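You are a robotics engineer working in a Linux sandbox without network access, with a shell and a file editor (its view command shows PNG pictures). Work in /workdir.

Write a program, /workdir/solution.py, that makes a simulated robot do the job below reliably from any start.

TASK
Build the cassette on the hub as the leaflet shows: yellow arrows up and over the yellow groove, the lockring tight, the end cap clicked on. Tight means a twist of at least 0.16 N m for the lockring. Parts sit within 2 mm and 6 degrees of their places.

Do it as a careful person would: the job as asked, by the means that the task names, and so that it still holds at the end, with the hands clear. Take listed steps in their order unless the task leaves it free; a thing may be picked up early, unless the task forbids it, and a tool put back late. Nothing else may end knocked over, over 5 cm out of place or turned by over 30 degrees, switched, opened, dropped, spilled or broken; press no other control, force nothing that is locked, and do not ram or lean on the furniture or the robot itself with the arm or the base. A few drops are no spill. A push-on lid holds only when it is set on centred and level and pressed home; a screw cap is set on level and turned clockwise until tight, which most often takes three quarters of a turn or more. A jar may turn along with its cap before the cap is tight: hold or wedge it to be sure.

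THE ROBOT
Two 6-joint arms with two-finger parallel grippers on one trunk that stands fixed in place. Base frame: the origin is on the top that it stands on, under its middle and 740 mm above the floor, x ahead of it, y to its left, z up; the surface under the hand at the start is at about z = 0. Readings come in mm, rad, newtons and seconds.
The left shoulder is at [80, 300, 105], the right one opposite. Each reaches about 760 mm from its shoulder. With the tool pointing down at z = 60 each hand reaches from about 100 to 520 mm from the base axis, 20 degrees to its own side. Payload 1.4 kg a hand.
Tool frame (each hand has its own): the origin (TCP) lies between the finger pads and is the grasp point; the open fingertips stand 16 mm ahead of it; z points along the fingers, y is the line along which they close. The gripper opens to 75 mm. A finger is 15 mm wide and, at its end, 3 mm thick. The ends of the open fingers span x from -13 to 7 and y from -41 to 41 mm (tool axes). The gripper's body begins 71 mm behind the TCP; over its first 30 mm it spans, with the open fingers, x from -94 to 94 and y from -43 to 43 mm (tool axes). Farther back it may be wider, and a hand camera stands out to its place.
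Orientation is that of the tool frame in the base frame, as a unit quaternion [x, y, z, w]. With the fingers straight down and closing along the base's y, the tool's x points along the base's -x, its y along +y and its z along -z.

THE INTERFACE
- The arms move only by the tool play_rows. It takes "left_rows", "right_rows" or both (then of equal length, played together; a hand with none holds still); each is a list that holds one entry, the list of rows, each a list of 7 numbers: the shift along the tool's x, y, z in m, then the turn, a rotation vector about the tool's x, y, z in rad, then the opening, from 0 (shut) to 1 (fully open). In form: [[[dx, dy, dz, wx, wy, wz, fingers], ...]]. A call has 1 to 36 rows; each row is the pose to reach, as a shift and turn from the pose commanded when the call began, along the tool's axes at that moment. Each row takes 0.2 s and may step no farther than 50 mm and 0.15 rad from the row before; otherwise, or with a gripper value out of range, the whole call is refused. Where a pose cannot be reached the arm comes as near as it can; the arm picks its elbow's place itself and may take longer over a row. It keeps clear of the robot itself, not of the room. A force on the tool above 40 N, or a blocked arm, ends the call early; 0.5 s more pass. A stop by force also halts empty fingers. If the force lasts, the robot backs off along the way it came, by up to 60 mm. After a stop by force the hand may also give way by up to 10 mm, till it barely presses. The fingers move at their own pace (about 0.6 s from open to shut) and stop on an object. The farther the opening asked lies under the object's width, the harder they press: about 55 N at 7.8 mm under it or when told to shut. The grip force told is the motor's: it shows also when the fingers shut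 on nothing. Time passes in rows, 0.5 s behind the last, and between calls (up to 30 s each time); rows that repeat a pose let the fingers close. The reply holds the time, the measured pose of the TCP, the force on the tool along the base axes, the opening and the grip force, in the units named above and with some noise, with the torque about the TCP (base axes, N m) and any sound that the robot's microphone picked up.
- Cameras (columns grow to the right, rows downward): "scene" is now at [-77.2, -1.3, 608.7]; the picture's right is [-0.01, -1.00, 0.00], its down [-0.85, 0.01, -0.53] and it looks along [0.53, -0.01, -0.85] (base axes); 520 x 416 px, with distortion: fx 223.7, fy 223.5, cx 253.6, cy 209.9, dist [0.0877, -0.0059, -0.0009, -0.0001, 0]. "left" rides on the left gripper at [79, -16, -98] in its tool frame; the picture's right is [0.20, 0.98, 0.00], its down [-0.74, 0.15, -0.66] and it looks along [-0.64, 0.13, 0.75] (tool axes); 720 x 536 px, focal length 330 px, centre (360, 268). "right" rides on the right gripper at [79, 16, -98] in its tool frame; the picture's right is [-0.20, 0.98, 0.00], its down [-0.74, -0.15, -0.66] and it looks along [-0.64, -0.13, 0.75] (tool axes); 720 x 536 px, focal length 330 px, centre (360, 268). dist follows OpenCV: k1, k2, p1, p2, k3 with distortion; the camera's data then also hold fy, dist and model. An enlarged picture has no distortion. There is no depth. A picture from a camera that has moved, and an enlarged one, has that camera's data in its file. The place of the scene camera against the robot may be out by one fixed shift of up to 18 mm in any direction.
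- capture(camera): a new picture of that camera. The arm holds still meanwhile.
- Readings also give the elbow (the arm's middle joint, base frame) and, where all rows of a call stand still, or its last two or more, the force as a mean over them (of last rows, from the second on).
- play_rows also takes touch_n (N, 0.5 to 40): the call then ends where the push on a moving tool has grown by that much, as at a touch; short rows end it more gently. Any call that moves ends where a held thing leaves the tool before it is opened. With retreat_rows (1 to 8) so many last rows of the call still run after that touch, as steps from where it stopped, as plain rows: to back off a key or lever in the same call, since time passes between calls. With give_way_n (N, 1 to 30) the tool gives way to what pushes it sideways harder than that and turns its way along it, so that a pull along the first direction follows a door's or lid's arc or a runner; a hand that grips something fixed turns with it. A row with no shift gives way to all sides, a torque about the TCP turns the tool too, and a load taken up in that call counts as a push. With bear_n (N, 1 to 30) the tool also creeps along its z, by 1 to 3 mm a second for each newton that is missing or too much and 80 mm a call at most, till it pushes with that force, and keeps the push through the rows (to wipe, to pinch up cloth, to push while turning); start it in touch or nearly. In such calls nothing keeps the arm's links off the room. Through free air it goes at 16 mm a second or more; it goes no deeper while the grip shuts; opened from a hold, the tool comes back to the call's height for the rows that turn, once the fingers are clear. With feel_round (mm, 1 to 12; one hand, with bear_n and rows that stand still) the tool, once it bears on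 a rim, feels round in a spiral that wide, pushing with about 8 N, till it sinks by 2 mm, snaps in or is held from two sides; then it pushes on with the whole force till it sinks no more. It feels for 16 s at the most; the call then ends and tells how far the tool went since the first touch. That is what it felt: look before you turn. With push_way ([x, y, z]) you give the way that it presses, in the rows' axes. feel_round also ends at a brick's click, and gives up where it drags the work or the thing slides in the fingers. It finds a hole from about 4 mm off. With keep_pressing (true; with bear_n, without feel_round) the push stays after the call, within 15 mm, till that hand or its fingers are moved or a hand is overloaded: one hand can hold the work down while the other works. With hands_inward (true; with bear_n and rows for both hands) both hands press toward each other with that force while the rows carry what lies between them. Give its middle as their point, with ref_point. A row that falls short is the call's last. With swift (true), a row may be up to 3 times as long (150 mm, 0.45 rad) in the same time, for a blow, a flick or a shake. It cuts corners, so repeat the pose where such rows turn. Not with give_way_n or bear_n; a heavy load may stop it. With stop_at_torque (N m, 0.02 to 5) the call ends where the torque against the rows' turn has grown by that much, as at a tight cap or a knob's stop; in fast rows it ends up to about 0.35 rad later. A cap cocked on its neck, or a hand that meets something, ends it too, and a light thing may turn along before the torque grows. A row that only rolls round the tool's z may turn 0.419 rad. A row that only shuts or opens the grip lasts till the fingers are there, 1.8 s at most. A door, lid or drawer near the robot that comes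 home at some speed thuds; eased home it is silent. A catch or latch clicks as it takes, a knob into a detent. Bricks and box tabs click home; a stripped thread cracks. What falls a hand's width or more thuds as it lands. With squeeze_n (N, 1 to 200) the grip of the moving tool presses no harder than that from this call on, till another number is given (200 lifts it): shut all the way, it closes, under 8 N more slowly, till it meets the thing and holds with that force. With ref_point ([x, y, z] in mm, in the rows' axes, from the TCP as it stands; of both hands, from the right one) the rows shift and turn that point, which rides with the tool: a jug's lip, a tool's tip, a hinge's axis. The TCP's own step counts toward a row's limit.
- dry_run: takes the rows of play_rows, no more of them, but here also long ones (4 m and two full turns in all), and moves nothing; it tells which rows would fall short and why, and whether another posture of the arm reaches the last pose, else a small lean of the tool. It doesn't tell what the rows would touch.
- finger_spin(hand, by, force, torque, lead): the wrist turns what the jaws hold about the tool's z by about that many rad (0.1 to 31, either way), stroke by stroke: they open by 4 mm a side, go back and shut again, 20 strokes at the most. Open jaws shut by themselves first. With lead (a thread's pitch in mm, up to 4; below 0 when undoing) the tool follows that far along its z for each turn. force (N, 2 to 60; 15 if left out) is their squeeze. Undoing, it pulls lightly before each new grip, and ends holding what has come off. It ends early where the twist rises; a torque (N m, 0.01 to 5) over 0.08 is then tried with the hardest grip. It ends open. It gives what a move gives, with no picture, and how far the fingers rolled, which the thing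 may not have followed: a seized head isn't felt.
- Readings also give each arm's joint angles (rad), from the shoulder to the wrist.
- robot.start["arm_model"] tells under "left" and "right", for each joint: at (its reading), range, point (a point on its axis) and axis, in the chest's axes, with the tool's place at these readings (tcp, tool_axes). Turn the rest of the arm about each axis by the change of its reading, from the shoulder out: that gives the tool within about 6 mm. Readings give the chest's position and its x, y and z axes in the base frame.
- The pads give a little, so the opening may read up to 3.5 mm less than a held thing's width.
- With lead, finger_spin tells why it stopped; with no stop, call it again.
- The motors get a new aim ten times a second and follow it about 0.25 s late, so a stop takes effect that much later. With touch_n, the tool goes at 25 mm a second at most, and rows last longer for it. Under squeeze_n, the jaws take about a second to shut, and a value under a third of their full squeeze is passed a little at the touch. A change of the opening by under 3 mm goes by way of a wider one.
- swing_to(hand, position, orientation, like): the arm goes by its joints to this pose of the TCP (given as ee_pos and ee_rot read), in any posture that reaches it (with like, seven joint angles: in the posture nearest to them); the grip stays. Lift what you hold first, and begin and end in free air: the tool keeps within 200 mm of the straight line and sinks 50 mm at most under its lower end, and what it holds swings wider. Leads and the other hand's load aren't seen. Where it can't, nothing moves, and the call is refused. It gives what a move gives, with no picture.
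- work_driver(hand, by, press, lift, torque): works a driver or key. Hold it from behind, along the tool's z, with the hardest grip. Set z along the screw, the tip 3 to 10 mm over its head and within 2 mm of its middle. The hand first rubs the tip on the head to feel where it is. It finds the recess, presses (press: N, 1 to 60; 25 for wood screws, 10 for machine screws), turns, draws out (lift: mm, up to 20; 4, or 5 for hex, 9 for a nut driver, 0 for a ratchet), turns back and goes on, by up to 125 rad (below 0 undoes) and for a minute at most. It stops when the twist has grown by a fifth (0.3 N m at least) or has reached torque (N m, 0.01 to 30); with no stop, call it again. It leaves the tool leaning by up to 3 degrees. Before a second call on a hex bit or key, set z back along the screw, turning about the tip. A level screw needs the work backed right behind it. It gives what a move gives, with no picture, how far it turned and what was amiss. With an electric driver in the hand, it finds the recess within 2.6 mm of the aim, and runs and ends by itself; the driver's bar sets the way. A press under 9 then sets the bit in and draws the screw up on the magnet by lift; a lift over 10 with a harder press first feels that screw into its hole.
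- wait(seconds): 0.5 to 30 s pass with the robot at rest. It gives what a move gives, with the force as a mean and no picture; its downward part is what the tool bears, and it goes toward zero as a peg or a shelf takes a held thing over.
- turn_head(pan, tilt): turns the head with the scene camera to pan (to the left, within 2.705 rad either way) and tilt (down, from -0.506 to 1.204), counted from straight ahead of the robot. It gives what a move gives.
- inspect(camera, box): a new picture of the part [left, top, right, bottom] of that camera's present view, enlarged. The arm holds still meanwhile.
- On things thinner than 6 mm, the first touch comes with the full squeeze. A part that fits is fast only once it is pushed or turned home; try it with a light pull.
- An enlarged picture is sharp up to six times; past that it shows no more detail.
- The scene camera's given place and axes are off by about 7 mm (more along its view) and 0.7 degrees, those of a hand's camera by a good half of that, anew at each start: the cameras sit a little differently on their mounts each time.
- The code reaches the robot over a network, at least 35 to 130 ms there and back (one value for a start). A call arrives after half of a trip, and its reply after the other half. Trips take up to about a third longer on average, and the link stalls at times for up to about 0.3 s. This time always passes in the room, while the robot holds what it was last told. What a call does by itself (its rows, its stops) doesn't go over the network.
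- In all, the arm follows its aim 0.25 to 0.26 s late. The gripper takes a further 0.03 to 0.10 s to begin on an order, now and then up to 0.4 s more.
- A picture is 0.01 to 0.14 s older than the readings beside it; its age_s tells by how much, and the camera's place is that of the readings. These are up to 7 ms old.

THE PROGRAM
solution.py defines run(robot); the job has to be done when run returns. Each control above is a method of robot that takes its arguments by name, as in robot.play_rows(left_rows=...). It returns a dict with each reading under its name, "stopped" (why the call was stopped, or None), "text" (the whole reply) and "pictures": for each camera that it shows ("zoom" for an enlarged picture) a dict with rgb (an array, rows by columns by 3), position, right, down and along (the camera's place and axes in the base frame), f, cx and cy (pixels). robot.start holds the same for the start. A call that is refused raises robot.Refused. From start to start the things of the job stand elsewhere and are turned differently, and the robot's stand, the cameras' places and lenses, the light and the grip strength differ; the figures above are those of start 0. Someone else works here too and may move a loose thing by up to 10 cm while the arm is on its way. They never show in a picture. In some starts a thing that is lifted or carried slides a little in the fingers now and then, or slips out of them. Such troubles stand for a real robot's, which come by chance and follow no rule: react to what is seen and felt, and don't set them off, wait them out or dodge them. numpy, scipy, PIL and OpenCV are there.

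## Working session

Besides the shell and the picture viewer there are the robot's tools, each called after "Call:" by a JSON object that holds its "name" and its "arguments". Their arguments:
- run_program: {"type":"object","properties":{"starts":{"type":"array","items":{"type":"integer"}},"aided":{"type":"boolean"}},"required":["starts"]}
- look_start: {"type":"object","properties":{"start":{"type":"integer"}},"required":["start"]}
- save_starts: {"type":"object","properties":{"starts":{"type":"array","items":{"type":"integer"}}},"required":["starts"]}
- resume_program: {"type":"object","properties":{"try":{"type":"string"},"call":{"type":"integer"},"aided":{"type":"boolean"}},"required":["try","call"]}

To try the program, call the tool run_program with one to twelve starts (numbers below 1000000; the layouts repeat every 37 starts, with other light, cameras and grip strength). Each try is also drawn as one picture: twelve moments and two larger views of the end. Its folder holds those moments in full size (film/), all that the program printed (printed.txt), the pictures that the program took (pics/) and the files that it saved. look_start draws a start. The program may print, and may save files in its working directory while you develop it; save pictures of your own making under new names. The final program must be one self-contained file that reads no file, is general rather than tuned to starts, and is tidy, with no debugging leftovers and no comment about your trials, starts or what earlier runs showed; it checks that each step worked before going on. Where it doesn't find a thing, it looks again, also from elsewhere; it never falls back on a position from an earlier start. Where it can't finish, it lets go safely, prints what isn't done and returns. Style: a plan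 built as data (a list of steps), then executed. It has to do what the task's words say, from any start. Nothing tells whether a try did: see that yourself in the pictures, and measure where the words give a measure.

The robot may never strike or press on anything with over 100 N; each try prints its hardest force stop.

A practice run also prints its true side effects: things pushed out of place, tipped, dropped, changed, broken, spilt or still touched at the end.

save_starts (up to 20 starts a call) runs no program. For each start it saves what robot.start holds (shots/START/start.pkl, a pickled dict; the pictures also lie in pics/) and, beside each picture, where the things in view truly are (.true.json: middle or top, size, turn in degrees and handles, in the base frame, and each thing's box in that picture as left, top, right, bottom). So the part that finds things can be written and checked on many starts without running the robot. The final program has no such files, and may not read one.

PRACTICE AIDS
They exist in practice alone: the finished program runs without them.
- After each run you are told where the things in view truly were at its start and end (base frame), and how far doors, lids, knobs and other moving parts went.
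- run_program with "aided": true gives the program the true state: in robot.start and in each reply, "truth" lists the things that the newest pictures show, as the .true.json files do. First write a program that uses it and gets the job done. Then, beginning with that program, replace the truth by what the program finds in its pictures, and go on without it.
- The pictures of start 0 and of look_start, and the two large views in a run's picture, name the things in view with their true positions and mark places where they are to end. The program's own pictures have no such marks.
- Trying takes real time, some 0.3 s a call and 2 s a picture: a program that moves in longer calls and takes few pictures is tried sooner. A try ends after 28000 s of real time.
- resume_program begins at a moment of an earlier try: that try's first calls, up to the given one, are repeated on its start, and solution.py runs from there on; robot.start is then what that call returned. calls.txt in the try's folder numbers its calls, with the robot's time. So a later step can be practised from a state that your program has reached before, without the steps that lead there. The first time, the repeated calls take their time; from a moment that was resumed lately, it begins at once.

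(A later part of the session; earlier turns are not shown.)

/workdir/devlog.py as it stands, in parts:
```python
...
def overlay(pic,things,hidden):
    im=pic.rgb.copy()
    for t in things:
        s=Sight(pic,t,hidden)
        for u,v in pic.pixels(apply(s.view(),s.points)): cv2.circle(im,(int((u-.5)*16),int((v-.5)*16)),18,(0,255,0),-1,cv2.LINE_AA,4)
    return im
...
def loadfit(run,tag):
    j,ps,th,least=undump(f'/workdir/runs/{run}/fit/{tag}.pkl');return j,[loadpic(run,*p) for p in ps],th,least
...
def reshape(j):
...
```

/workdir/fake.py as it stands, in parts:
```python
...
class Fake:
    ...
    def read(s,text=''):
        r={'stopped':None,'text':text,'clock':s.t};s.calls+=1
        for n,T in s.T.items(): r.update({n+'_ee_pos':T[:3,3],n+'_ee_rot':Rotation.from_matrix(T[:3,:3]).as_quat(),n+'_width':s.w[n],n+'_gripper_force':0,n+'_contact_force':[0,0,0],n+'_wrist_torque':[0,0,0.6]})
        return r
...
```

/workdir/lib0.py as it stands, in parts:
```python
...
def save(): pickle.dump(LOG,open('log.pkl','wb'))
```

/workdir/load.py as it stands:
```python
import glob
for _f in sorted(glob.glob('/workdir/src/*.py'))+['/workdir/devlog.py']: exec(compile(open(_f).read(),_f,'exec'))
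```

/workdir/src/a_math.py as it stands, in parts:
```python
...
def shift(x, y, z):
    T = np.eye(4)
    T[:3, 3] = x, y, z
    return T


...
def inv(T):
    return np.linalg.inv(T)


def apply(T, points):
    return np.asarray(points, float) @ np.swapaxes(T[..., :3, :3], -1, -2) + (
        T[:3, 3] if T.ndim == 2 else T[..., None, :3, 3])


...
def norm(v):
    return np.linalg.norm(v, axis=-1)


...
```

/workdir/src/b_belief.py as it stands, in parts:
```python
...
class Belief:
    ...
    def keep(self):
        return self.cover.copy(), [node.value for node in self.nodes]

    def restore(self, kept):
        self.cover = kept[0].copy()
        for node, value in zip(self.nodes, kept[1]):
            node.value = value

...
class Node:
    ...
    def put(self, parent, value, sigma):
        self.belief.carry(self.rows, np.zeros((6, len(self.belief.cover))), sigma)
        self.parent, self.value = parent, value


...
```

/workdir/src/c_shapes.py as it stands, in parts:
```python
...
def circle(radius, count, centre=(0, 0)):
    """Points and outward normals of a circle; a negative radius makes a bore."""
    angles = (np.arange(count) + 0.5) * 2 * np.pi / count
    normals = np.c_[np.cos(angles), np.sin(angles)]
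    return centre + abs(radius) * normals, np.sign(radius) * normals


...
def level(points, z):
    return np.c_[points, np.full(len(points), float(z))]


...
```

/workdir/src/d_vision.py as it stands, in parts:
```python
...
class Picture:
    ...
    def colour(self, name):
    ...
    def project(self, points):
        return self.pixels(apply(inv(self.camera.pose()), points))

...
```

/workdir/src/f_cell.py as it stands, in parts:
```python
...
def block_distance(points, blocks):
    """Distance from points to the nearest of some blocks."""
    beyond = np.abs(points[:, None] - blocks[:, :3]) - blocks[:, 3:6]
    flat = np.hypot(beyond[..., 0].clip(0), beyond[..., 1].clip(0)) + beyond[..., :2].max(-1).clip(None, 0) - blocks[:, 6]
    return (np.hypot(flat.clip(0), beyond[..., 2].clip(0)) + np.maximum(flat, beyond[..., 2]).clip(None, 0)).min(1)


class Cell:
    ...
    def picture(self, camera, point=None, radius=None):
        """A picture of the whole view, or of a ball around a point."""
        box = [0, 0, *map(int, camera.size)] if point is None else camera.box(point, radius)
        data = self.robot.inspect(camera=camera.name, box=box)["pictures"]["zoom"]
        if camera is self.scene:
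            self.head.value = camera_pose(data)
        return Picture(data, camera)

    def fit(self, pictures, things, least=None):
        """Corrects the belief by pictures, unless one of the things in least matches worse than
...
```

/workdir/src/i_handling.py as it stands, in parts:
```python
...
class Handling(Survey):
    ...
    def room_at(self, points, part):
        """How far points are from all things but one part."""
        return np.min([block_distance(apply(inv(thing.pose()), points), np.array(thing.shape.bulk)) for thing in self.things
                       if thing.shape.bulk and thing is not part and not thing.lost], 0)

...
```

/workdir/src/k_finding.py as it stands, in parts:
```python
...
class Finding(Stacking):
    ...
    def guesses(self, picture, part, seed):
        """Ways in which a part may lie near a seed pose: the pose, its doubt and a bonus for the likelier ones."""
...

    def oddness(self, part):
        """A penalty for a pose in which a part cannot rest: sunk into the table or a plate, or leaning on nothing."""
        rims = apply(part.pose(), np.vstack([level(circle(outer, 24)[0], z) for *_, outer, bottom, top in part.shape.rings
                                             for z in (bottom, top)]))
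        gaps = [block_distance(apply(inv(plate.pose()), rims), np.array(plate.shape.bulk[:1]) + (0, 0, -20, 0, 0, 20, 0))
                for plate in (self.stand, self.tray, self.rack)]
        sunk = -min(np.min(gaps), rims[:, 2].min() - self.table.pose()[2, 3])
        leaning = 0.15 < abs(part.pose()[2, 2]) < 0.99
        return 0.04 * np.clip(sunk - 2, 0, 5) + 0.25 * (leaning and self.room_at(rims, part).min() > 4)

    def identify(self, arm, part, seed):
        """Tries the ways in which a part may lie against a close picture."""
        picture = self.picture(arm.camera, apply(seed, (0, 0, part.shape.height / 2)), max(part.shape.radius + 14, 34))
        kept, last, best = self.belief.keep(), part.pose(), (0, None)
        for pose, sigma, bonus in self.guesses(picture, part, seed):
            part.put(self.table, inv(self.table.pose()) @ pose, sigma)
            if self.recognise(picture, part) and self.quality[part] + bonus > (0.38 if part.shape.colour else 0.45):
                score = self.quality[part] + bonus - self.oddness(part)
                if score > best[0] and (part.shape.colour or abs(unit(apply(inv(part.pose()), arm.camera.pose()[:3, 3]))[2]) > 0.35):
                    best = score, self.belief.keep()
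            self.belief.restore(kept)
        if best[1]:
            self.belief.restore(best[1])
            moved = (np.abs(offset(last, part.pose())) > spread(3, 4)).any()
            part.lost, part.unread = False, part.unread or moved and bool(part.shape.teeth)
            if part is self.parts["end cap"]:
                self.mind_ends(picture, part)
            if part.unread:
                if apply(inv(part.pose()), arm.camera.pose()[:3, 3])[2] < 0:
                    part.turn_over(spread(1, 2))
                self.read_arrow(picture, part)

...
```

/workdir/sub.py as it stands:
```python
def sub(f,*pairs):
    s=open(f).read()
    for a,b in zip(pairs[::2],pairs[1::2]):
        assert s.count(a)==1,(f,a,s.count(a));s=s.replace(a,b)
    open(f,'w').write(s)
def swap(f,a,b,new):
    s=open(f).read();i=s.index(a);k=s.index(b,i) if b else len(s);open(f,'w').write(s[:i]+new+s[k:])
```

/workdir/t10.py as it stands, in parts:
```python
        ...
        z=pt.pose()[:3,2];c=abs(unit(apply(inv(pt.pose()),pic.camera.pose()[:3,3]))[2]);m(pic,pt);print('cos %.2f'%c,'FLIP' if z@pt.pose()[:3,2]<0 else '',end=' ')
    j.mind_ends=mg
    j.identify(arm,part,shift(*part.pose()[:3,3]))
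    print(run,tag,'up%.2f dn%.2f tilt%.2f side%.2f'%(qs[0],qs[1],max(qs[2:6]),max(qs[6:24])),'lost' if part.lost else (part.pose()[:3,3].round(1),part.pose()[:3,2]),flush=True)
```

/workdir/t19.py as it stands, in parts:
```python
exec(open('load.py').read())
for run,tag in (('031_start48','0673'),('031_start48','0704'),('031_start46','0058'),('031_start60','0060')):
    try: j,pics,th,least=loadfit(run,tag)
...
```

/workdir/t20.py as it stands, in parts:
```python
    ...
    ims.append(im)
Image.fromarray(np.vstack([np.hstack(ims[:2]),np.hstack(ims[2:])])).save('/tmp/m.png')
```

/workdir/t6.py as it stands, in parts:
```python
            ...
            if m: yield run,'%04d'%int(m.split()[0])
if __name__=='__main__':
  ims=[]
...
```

```bash
cd /workdir && R=$(ls runs | grep '^031\|^030' | tr '\n' ' '); (timeout 500 python t10.py end $R > /tmp/end.txt 2>&1 &) ; timeout 500 python t10.py lock $R > /tmp/lock.txt 2>&1; sleep 45; cat /tmp/end.txt /tmp/lock.txt | sed 's/array//g;s/_start/ /' | cut -c1-150
```

```text
030 45 0064 up-0.69 dn-0.53 tilt-0.46 side-0.12 lost
cos 1.00  030 45 0083 up0.67 dn0.49 tilt0.66 side-0.13 (([ 444.9, -324.3,   -1.3]), ([-0.02,  0.03,  1.  ]))
cos 0.78  030 50 0054 up0.55 dn0.45 tilt0.58 side0.38 (([407. , -63.3,  -1.6]), ([ 0.01, -0.02,  1.  ]))
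cos 0.94  030 52 0058 up0.68 dn0.53 tilt0.69 side-0.12 (([ 455.1, -570.5,    9.4]), ([-0.01, -0.  ,  1.  ]))
cos 0.91  030 68 0054 up0.69 dn0.54 tilt0.54 side-0.14 (([ 441.6, -256.1,    7.4]), ([-0.02,  0.  ,  1.  ]))
cos 0.92  030 78 0077 up0.62 dn0.48 tilt0.54 side-0.14 (([ 245.3, -233. ,    0.2]), ([ 0.  , -0.01,  1.  ]))
cos 0.92  030 96 0077 up0.63 dn0.50 tilt0.47 side-0.16 (([ 225.2, -304.4,    1.3]), ([0.01, 0.  , 1.  ]))
cos 0.28 FLIP 031 121 0074 up-0.18 dn-0.20 tilt-0.15 side0.53 (([441.7, 212.9,   8.6]), ([ 1.  , -0.06,  0.01]))
cos 0.97  031 46 0053 up0.49 dn0.50 tilt0.68 side-0.15 (([415.5,  -1.1,  -2.3]), ([-0.01, -0.01,  1.  ]))
cos 0.09  031 46 0080 up-0.20 dn-0.24 tilt-0.16 side0.50 (([416.1, -21.1,  12.2]), ([-0.94,  0.34, -0.02]))
cos 0.02 FLIP 031 46 0086 up-0.15 dn-0.16 tilt-0.12 side0.68 (([412.7, -11.8,   9.2]), ([-0.34, -0.94,  0.02]))
cos 0.00  031 46 0089 up-0.18 dn-0.18 tilt-0.19 side0.49 (([401.4, -15.8,  12.7]), ([ 0.94, -0.34, -0.11]))
cos 0.09  031 46 0092 up-0.19 dn-0.21 tilt-0.14 side0.49 (([416.4, -20.9,  12.6]), ([-0.94,  0.34, -0.  ]))
cos 0.95  031 48 0054 up0.49 dn0.49 tilt0.58 side-0.14 (([ 183.8, -241.8,    0.5]), ([0.01, 0.  , 1.  ]))
cos 0.84  031 56 0073 up0.61 dn0.49 tilt0.60 side0.39 (([ 462.3, -623. ,   10.4]), ([-0.02,  0.  ,  1.  ]))
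cos 0.05 FLIP 031 56 1096 up-0.16 dn-0.16 tilt-0.20 side0.63 (([ 363.9, -462.6,    9.8]), ([0.  , 0.99, 0.14]))
cos 0.20  031 56 1099 up-0.19 dn-0.18 tilt-0.17 side0.60 (([ 372.4, -451.9,    8.9]), ([-1.  ,  0.01,  0.  ]))
cos 0.00 FLIP 031 56 1102 up-0.15 dn-0.13 tilt-0.19 side0.56 (([ 371.3, -451.6,    9. ]), ([-1.  , -0.  ,  0.06]))
cos 0.00 FLIP 031 56 1105 up-0.21 dn-0.22 tilt-0.16 side0.56 (([ 372.1, -452.7,   10.1]), ([-1.  ,  0.03, -0.02]))
cos 0.78  031 60 0054 up0.58 dn0.50 tilt0.58 side0.39 (([289.9, -59.9,  -0.5]), ([-0.02,  0.01,  1.  ]))
cos 0.96  031 65 0054 up0.48 dn0.53 tilt0.56 side-0.16 (([ 188. , -226.7,    2.7]), ([ 0.02, -0.  ,  1.  ]))
cos 0.93  031 80 0058 up0.49 dn0.50 tilt0.50 side-0.13 (([ 319.7, -791.1,    0.4]), ([-0.  , -0.01,  1.  ]))
cos 0.94  031 94 0054 up0.71 dn0.45 tilt0.50 side-0.12 (([454.5,  51.2,   0.7]), ([-0.01,  0.  ,  1.  ]))
030 45 0052 up0.68 dn-0.30 tilt0.67 side-0.07 (([ 286. , -700.5,    1.8]), ([-0.01, -0.  ,  1.  ]))
030 50 0048 up0.58 dn-0.26 tilt0.58 side-0.10 (([164. , -86.1,   0.8]), ([-0.01,  0.  ,  1.  ]))
030 52 0052 up0.67 dn-0.32 tilt0.68 side-0.06 (([ 437.7, -772.9,    2.7]), ([-0.  ,  0.01,  1.  ]))
030 52 0745 up-0.25 dn-0.21 tilt-0.18 side-0.00 lost
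030 52 0746 up0.65 dn0.35 tilt0.54 side-0.00 (([ 352. , -379.8,  140.7]), ([0.01, 0.  , 1.  ]))
030 68 0048 up0.65 dn-0.32 tilt0.68 side-0.06 (([ 195.7, -429.2,    1.7]), ([-0.,  0.,  1.]))
030 78 0048 up0.58 dn-0.21 tilt0.60 side-0.10 (([ 283.9, -334.7,    0.1]), ([-0.01,  0.  ,  1.  ]))
030 96 0048 up0.69 dn-0.33 tilt0.62 side-0.09 (([ 334.3, -403.8,    2.7]), ([0., 0., 1.]))
031 121 0047 up0.80 dn0.39 tilt0.75 side-0.06 (([475.1, -65.9,   2.7]), ([0., 0., 1.]))
031 46 0047 up0.72 dn-0.33 tilt0.75 side-0.07 (([199.1,   9.9,   2.2]), ([ 0., -0.,  1.]))
031 48 0048 up0.79 dn0.40 tilt0.68 side-0.09 (([ 475.3, -332.4,   11.2]), ([0.  , 0.01, 1.  ]))
031 48 0825 up0.60 dn-0.29 tilt0.60 side-0.06 (([ 470.8, -307.1,    7.1]), ([0.01, 0.  , 1.  ]))
031 56 0048 up0.63 dn-0.29 tilt0.64 side-0.07 (([ 461.5, -344.1,    2.4]), ([-0.01,  0.  ,  1.  ]))
031 60 0048 up0.54 dn-0.23 tilt0.54 side-0.08 (([ 395. , -457.7,   -0.3]), ([-0.  ,  0.01,  1.  ]))
031 60 1047 up0.46 dn0.38 tilt0.40 side-0.10 (([ 420.6, -384.3,    2.3]), ([ 0.01, -0.  ,  1.  ]))
031 60 1055 up0.34 dn-0.30 tilt-0.19 side-0.06 (([ 420.3, -384.4,    3.6]), ([ 0.01, -0.  ,  1.  ]))
031 60 1097 up0.38 dn-0.34 tilt0.35 side-0.10 (([ 148.6, -130.7,   -3.4]), ([0.  , 0.01, 1.  ]))
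031 60 1103 up0.38 dn0.36 tilt-0.24 side-0.10 (([ 149.4, -130.6,   13. ]), ([-0.01,  0.02, -1.  ]))
031 65 0048 up0.47 dn-0.06 tilt-0.03 side0.35 (([ 433.3, -134. ,    4.4]), ([ 0., -0.,  1.]))
031 65 0969 up-0.18 dn-0.18 tilt-0.12 side-0.09 lost
031 65 0981 up-0.11 dn-0.13 tilt-0.11 side-0.10 lost
031 65 0982 up-0.11 dn-0.10 tilt-0.12 side-0.07 lost
031 65 0989 up-0.12 dn-0.16 tilt-0.12 side-0.12 lost
031 65 0990 up-0.13 dn-0.10 tilt-0.11 side-0.11 lost
031 65 1001 up-0.12 dn-0.14 tilt-0.12 side-0.11 lost
031 65 1002 up-0.15 dn-0.13 tilt-0.13 side-0.09 lost
031 65 1007 up-0.14 dn-0.14 tilt-0.10 side-0.10 lost
031 65 1008 up-0.13 dn-0.14 tilt-0.10 side-0.09 lost
031 65 1013 up-0.10 dn-0.12 tilt-0.13 side-0.09 lost
031 65 1023 up-0.12 dn-0.12 tilt-0.13 side-0.09 lost
031 65 1024 up-0.11 dn-0.08 tilt-0.11 side-0.07 lost
```

```bash
cd /workdir && cat > t21.py <<'E'
exec(open('t6.py').read().split("if __name__")[0])
ims=[]
for run,tag in (('031_start46','0080'),('031_start46','0089'),('031_start46','0092'),('031_start56','1096')):
    j,pics,th,least=loadfit(run,tag);j.__class__=Job;part=th[0];p=pics[0];reshape(j)
    seed=shift(*part.pose()[:3,3]);kept=j.belief.keep();qs=[]
    for pose,sigma,b in j.guesses(p,part,seed)[6:]:
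        part.put(j.table,inv(j.table.pose())@pose,sigma);o0=overlay(p,[part],j.hidden);j.fit([p],[part]);qs.append((j.quality[part],part.pose(),overlay(p,[part],j.hidden),pose,o0));j.belief.restore(kept)
    ax=np.array((-.34,-.94,0) if '46' in run else (-1,0,0))
    print([round(q[0],2) for q in qs]);b=max(qs,key=lambda q:q[0]);r=max(qs,key=lambda q:q[3][:3,2]@ax);print(r[0],r[3][:3,3],r[1][:3,3],r[1][:3,2])
    ims.append(np.hstack([x[90:450,180:540] for x in (b[2],r[4],r[2])]))
Image.fromarray(np.vstack(ims)).save('/tmp/m.png')
E
python t21.py
```

```text
[0.23, 0.13, 0.19, 0.43, 0.42, 0.28, 0.14, 0.18, 0.4, 0.46, 0.14, 0.22, 0.44, 0.45, 0.29, 0.15, 0.26, 0.45]
0.4451734265998727 [410.88 -10.83  10.18] [412.58 -10.99   9.83] [-0.34 -0.94  0.04]
[0.17, 0.17, 0.31, 0.45, 0.46, 0.19, 0.12, 0.19, 0.42, 0.43, 0.14, 0.28, 0.4, 0.4, 0.3, 0.14, 0.5, 0.35]
0.39988493735849223 [411.03 -11.33  10.39] [412.51 -11.68   9.91] [-0.33 -0.94  0.02]
[0.18, 0.12, 0.24, 0.44, 0.43, 0.25, 0.11, 0.19, 0.49, 0.47, 0.16, 0.24, 0.45, 0.45, 0.27, 0.14, 0.46, 0.47]
0.45439749882527014 [411.06 -11.03  10.4 ] [412.69 -11.44   9.94] [-0.34 -0.94  0.04]
[0.46, 0.27, 0.14, 0.2, 0.66, 0.26, 0.26, 0.2, 0.47, 0.46, 0.49, 0.09, 0.19, 0.63, 0.22, 0.24, 0.18, 0.33]
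0.458036488012446 [ 372.22 -451.38   11.85] [ 371.75 -451.39    9.03] [-1.   -0.    0.07]
```

View /tmp/m.png

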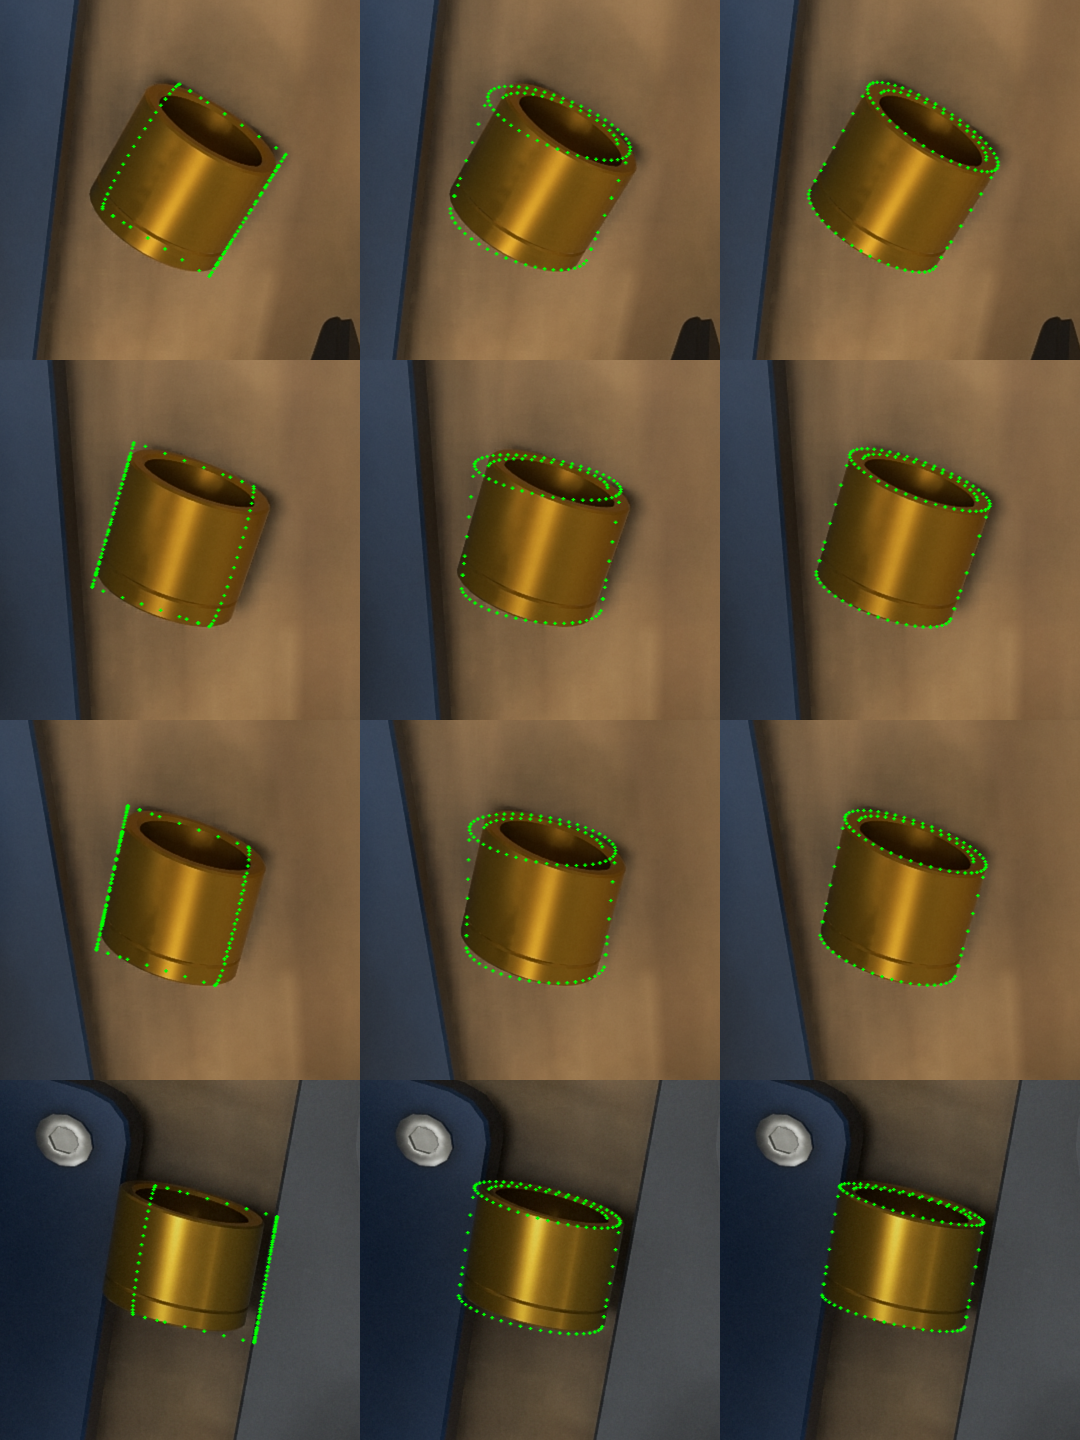

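```bash
cd /workdir && cat > /tmp/e.py <<'E'
exec(open('sub.py').read())
swap('src/k_finding.py','    def oddness','    def identify','''    def oddness(self, picture, part):
        """A penalty for a part that is sunk into the table or a plate, leans on nothing, or shows its colour outside its outline."""
        shape, pose, spilt = part.shape, part.pose(), 0.0
        rims = apply(pose, np.vstack([level(circle(outer, 24)[0], z) for *_, outer, bottom, top in shape.rings for z in (bottom, top)]))
        gaps = [block_distance(apply(inv(plate.pose()), rims), np.array(plate.shape.bulk[:1]) + (0, 0, -20, 0, 0, 20, 0))
                for plate in (self.stand, self.tray, self.rack)]
        sunk = -min(np.min(gaps), rims[:, 2].min() - self.table.pose()[2, 3])
        loose = 0.15 < abs(pose[2, 2]) < 0.99 and self.room_at(rims, part).min() > 4
        if shape.colour:
            outline = cv2.convexHull(np.int32(picture.project(rims)))
            outside = cv2.fillConvexPoly(np.uint8(picture.colour(shape.colour) > 0.5), outline, 0)
            spilt = outside.sum() * (norm(pose[:3, 3] - picture.camera.pose()[:3, 3]) / picture.focal / shape.radius) ** 2
        return 0.04 * np.clip(sunk - 2, 0, 5) + 0.25 * loose + 0.6 * spilt

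''')
sub('src/k_finding.py','self.oddness(part)','self.oddness(picture, part)','part.pose(), (0, None)','part.pose(), (-np.inf, None)')
E
python /tmp/e.py; sed -i 's/^    j.mind_ends=mg/    j.mind_ends=mg;od=[]\n    def odd(p,t,o=j.oddness): v=o(p,t);od.append((round(j.quality[t],2),round(float(v),2)));return v\n    j.oddness=odd/; s/,flush=True)$/,sorted(od,key=lambda x:x[1]-x[0])[:4],flush=True)/' t10.py
(timeout 560 python t10.py end 031_start46 031_start56 031_start121 031_start65 031_start48 031_start80 030_start50 030_start45 $(ls runs | grep '^019\|^027_start47\|^027_start67\|^027_start51') > /tmp/end.txt 2>&1 &) ; timeout 400 python t10.py lock 031_start60 031_start48 031_start121 031_start94 031_start80 $(ls runs | grep '^019\|^029') > /tmp/lock.txt 2>&1; sleep 30; cat /tmp/end.txt /tmp/lock.txt | sed 's/array//g;s/_start/ /;s/up.*side[-0-9.]* //;s/  */ /g' | cut -c1-170
```

```text
cos 0.97 031 46 0053 (([415.5, -1.1, -2.3]), ([-0.01, -0.01, 1. ])) [(0.49, 0.04), (0.49, 0.07), (0.47, 0.08), (0.5, 0.16)]
cos 0.41 FLIP 031 46 0080 (([412.4, -12. , 7.7]), ([-0.32, -0.95, -0. ])) [(0.42, 0.0), (0.43, 0.01), (0.4, 0.0), (0.5, 0.35)]
cos 0.02 FLIP 031 46 0086 (([412.7, -11.8, 9.2]), ([-0.34, -0.94, 0.02])) [(0.68, 0.0), (0.68, 0.0), (0.67, 0.0), (0.67, 0.0)]
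cos 0.30 FLIP 031 46 0089 (([412.3, -12.1, 8.7]), ([-0.33, -0.94, 0.07])) [(0.46, 0.0), (0.45, 0.0), (0.4, 0.0), (0.4, 0.0)]
cos 0.27 031 46 0092 (([412.7, -11.4, 10.1]), ([-0.34, -0.94, 0.04])) [(0.45, 0.0), (0.44, 0.0), (0.44, 0.01), (0.38, 0.03)]
cos 0.84 031 56 0073 (([ 462.3, -623. , 10.4]), ([-0.02, 0. , 1. ])) [(0.61, 0.0), (0.6, 0.0), (0.6, 0.0), (0.53, 0.0)]
cos 0.21 031 56 1096 (([ 372.5, -451.9, 11.2]), ([-1. , 0.01, 0.02])) [(0.47, 0.0), (0.45, 0.01), (0.43, 0.0), (0.46, 0.09)]
cos 0.20 031 56 1099 (([ 372.4, -451.9, 8.9]), ([-1. , 0.01, 0. ])) [(0.6, 0.04), (0.45, 0.0), (0.45, 0.0)]
cos 0.00 FLIP 031 56 1102 (([ 371.3, -451.6, 9. ]), ([-1. , -0. , 0.06])) [(0.56, 0.03), (0.55, 0.02), (0.53, 0.03), (0.5, 0.01)]
cos 0.00 FLIP 031 56 1105 (([ 372.1, -452.7, 10.1]), ([-1. , 0.03, -0.02])) [(0.56, 0.02), (0.54, 0.01), (0.54, 0.01), (0.52, 0.01)]
cos 0.28 FLIP 031 121 0074 (([441.7, 212.9, 8.6]), ([ 1. , -0.06, 0.01])) [(0.53, 0.0), (0.53, 0.01), (0.47, 0.0), (0.49, 0.03)]
cos 0.96 031 65 0054 (([ 188. , -226.7, 2.7]), ([ 0.02, -0. , 1. ])) [(0.48, 0.01), (0.43, 0.02), (0.53, 0.15), (0.56, 0.85)]
cos 0.95 031 48 0054 (([ 183.8, -241.8, 0.5]), ([0.01, 0. , 1. ])) [(0.49, 0.02), (0.48, 0.01), (0.49, 0.1), (0.41, 0.33)]
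cos 0.93 031 80 0058 (([ 319.7, -791.1, 0.4]), ([-0. , -0.01, 1. ])) [(0.5, 0.02), (0.49, 0.02), (0.5, 0.11), (0.38, 0.21)]
cos 0.78 030 50 0054 (([407. , -63.3, -1.6]), ([ 0.01, -0.02, 1. ])) [(0.58, 0.0), (0.55, 0.03), (0.56, 0.04), (0.55, 0.04)]
030 45 0064 lost []
cos 1.00 030 45 0083 (([ 444.9, -324.3, -1.3]), ([-0.02, 0.03, 1. ])) [(0.67, 0.13), (0.59, 0.12), (0.57, 0.11), (0.49, 0.21)]
cos 0.28 019 10 0051 (([444. , 215. , 9.9]), ([ 1. , -0.05, -0.02])) [(0.52, 0.04), (0.52, 0.04), (0.5, 0.05), (0.46, 0.03)]
cos 0.94 019 12 0052 (([ 360. , -162.7, -0.2]), ([ 0., -0., 1.])) [(0.64, 0.0), (0.62, 0.0), (0.6, 0.0), (0.45, 0.0)]
019 13 0053 lost []
019 13 0058 lost []
cos 0.84 019 14 0051 (([253.7, 32.1, 17.3]), ([ 0.01, 0.01, -1. ])) [(0.54, 0.02), (0.47, 0.01)]
019 16 0052 lost []
cos 0.94 019 16 0056 (([ 342.8, -443. , 0.8]), ([-0.01, 0. , 1. ])) [(0.71, 0.0), (0.7, 0.0), (0.5, 0.0), (0.39, 0.11)]
cos 0.96 019 20 0052 (([456.2, 49.6, -0.2]), ([ 0.01, -0. , 1. ])) [(0.63, 0.0), (0.63, 0.0), (0.47, 0.0), (0.4, 0.5)]
019 21 0052 lost []
031 60 0048 (([ 395. , -457.7, -0.3]), ([-0. , 0.01, 1. ])) [(0.54, 0.01), (0.54, 0.01), (0.53, 0.01), (0.51, 0.02)]
031 60 1047 (([ 420.6, -384.3, 2.3]), ([ 0.01, -0. , 1. ])) [(0.46, 0.05), (0.38, 0.08), (0.4, 0.2)]
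031 60 1055 (([ 420.3, -384.4, 3.6]), ([ 0.01, -0. , 1. ])) [(0.34, 0.09)]
031 60 1097 (([ 148.6, -130.7, -3.4]), ([0. , 0.01, 1. ])) [(0.38, 0.11)]
031 60 1103 (([ 149.4, -130.6, 13. ]), ([-0.01, 0.02, -1. ])) [(0.36, 0.03), (0.38, 0.08)]
031 48 0048 (([ 475.3, -332.4, 11.2]), ([0. , 0.01, 1. ])) [(0.79, 0.07), (0.68, 0.06), (0.66, 0.06), (0.65, 0.06)]
031 48 0825 (([ 470.8, -307.1, 7.1]), ([0.01, 0. , 1. ])) [(0.6, 0.04), (0.6, 0.04), (0.57, 0.08), (0.52, 0.1)]
031 121 0047 (([475.1, -65.9, 2.7]), ([0., 0., 1.])) [(0.8, 0.04), (0.75, 0.03), (0.65, 0.03), (0.6, 0.03)]
031 94 0048 (([ 476.5, -281.4, 5.5]), ([0.47, 0.01, 0.88])) [(0.52, 0.01)]
031 94 0825 (([ 430.9, -253.7, 7.2]), ([ 0.01, -0. , 1. ])) [(0.64, 0.02), (0.63, 0.02), (0.54, 0.03)]
031 80 0048 (([ 446.3, -515. , -0.7]), ([ 0.33, -0.01, 0.94])) [(0.53, 0.22)]
019 10 0045 (([476.8, -65.7, 3.8]), ([0. , 0.01, 1. ])) [(0.7, 0.02), (0.67, 0.02), (0.49, 0.04), (0.53, 0.08)]
019 12 0046 (([ 337.7, -277.1, 0.4]), ([-0., -0., 1.])) [(0.63, 0.01), (0.63, 0.01)]
019 13 0045 (([162.9, -84.7, 1.4]), ([-0., -0., 1.])) [(0.62, 0.01), (0.62, 0.02)]
019 14 0045 (([397.9, -5.4, 3.4]), ([0.09, 0.01, 1. ])) [(0.68, 0.02), (0.65, 0.02), (0.44, 0.1)]
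019 16 0046 (([ 417.2, -215.4, 14.6]), ([0.44, 0.02, 0.9 ])) [(0.53, 0.02)]
019 20 0046 (([ 478.3, -284.8, 2.8]), ([0.47, 0.01, 0.89])) [(0.5, 0.09)]
019 21 0046 (([301. , 37.8, 6.4]), ([-0.27, 0.17, 0.95])) [(0.6, 0.02), (0.49, 0.03)]
```

```bash
cd /workdir && ls && wc -l src/*.py && cat build.py && cat f1.py
```

```text
G.pkl
aik.py
ba1.py
build.py
dev.py
devlog.py
drop.py
eng.py
f1.py
f2.py
f3.py
f4.py
f5.py
f6.py
f7.py
fake.py
fm.npy
g1.py
g2.py
g3.py
lib0.py
load.py
mont.py
old
p1.py
pics
r1.py
r2.py
resume.txt
runs
shots
sm.py
solution.py
src
start0
sub.py
t.py
t10.py
t11.py
t12.py
t13.py
t14.py
t15.py
t16.py
t17.py
t18.py
t19.py
t2.py
t20.py
t21.py
t3.py
t4.py
t5.py
t6.py
t7.py
t8.py
t9.py
top.py
x1.py
x10.py
x11.py
x2.py
x3.py
x4.py
x5.py
x6.py
x7.py
x8.py
x9.py
   190 src/a_math.py
   119 src/b_belief.py
   280 src/c_shapes.py
   279 src/d_vision.py
   232 src/e_arm.py
   193 src/f_cell.py
   114 src/g_survey.py
    91 src/h_grips.py
   469 src/i_handling.py
   173 src/j_stacking.py
   194 src/k_finding.py
    75 src/l_closing.py
   169 src/m_job.py
  2578 total
import sys,glob
s=''.join(open(f).read() for f in sorted(glob.glob('/workdir/src/*.py')))
for f in sys.argv[1:]: s+='\n\n'+open(f).read()
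open('/workdir/solution.py','w').write(s)
exec(open('fake.py').read())
ck=lambda j:None
_route=Cell.route
def route(self,arm,goal,width,ignore=()):
    t=time.time()
    try: r=_route(self,arm,goal,width,ignore)
    except Trouble:
        e=np.array([arm.tool.true(),goal]);print('  NOROUTE',arm.name,[f.name for f in traceback.extract_stack()[1:-1] if f.name!='g'],e.round(2).tolist(),forward(arm.side,e)[:,:3,3].round().tolist(),self.clearance(arm,e,width,ignore),self.clearance(arm,e,width,ignore,[]),'other',self.other(arm).tool.q,round(time.time()-t,1));raise
    if time.time()-t>2: print('  slow route',arm.name,round(time.time()-t,1))
    return r
Cell.route=route
_leave=Closing.leave
Closing.leave=lambda s,arm,part,h:_leave(s,arm,part,RING_SEAT if part.shape.threaded and SPY.r.strokes>2 else h)
if __name__=='__main__':
  for dx,dy in [SHIFTS[int(a)] for a in sys.argv[1:]] or SHIFTS:
    j,f=fakejob(Job,dx,dy);t=time.time()
    for k,(post,yaw) in ON_TRAY.items(): j.parts[k].value=shift(*post,24)@rz(yaw);j.parts[k].unread=True
    for k,p in(('lockring',(220,-100)),('end cap',(200,-180))): j.parts[k].put(j.table,shift(*p,0) if dy==0 else j.free_spot(j.parts[k]),spread(1,0));j.parts[k].lost=False
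    j.at=('read_arrows','14','13','12','11');go_on(j)
    print(dx,dy,j.at,'sim',round(f.t),'calls',f.calls,'pics',f.npic,'real',round(time.time()-t),flush=True)
```

```bash
cd /workdir && python build.py && (timeout 550 python f1.py 0 1 2 3 > /tmp/f1a.txt 2>&1 &  timeout 550 python f1.py 4 5 6 > /tmp/f1b.txt 2>&1; wait); cat /tmp/f1a.txt /tmp/f1b.txt | cut -c1-300 | tail -60
```

```text
  slow route left 2.3
0 0 ('stand_clear',) sim 777 calls 325 pics 215 real 60
0 -250 ('stand_clear',) sim 876 calls 365 pics 252 real 55
  slow route left 2.1
0 -300 ('stand_clear',) sim 881 calls 363 pics 252 real 44
  slow route left 6.4
  slow route right 3.4
0 -350 ('stand_clear',) sim 902 calls 365 pics 252 real 54
  slow route left 2.0
  slow route left 3.5
  slow route right 2.0
  slow route left 2.8
  slow route right 6.9
  slow route right 2.7
-50 -350 ('stand_clear',) sim 905 calls 368 pics 252 real 90
  slow route left 3.0
  slow route left 3.3
  slow route right 2.7
  slow route right 2.3
-100 -350 ('stand_clear',) sim 836 calls 348 pics 236 real 51
  NOROUTE right ['go_on', 'perform', 'perform', 'mount', 'thread_on', 'pick_up', 'fetch', 'pass_on', 'hand_over', 'go', 'travel'] [[0.34, -0.35, 2.08, 1.32, 1.33, -1.2], [0.52, -0.04, 2.43, -1.09, 0.78, 1.65]] [[237.0, -238.0, 127.0], [311.0, 14.0, 278.0]] [ 18.79 -13.71] [ 18.79 -13.71] other [-0.6
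  NOROUTE right ['go_on', 'perform', 'perform', 'mount', 'thread_on', 'pick_up', 'fetch', 'pass_on', 'hand_over', 'go', 'travel'] [[0.34, -0.35, 2.08, 1.32, 1.33, -1.2], [0.52, -0.04, 2.43, -1.09, 0.78, 1.65]] [[237.0, -238.0, 127.0], [311.0, 14.0, 278.0]] [ 18.79 -13.71] [ 18.79 -13.71] other [-0.6
45  ( there is no room where the right arm is to go pass_on/hand_over/go/travel/route/route )
  slow route left 2.7
  slow route left 2.0
  slow route right 2.0
  slow route right 9.6
  slow route right 11.4
-150 -350 ('stand_clear',) sim 893 calls 361 pics 239 real 84
```

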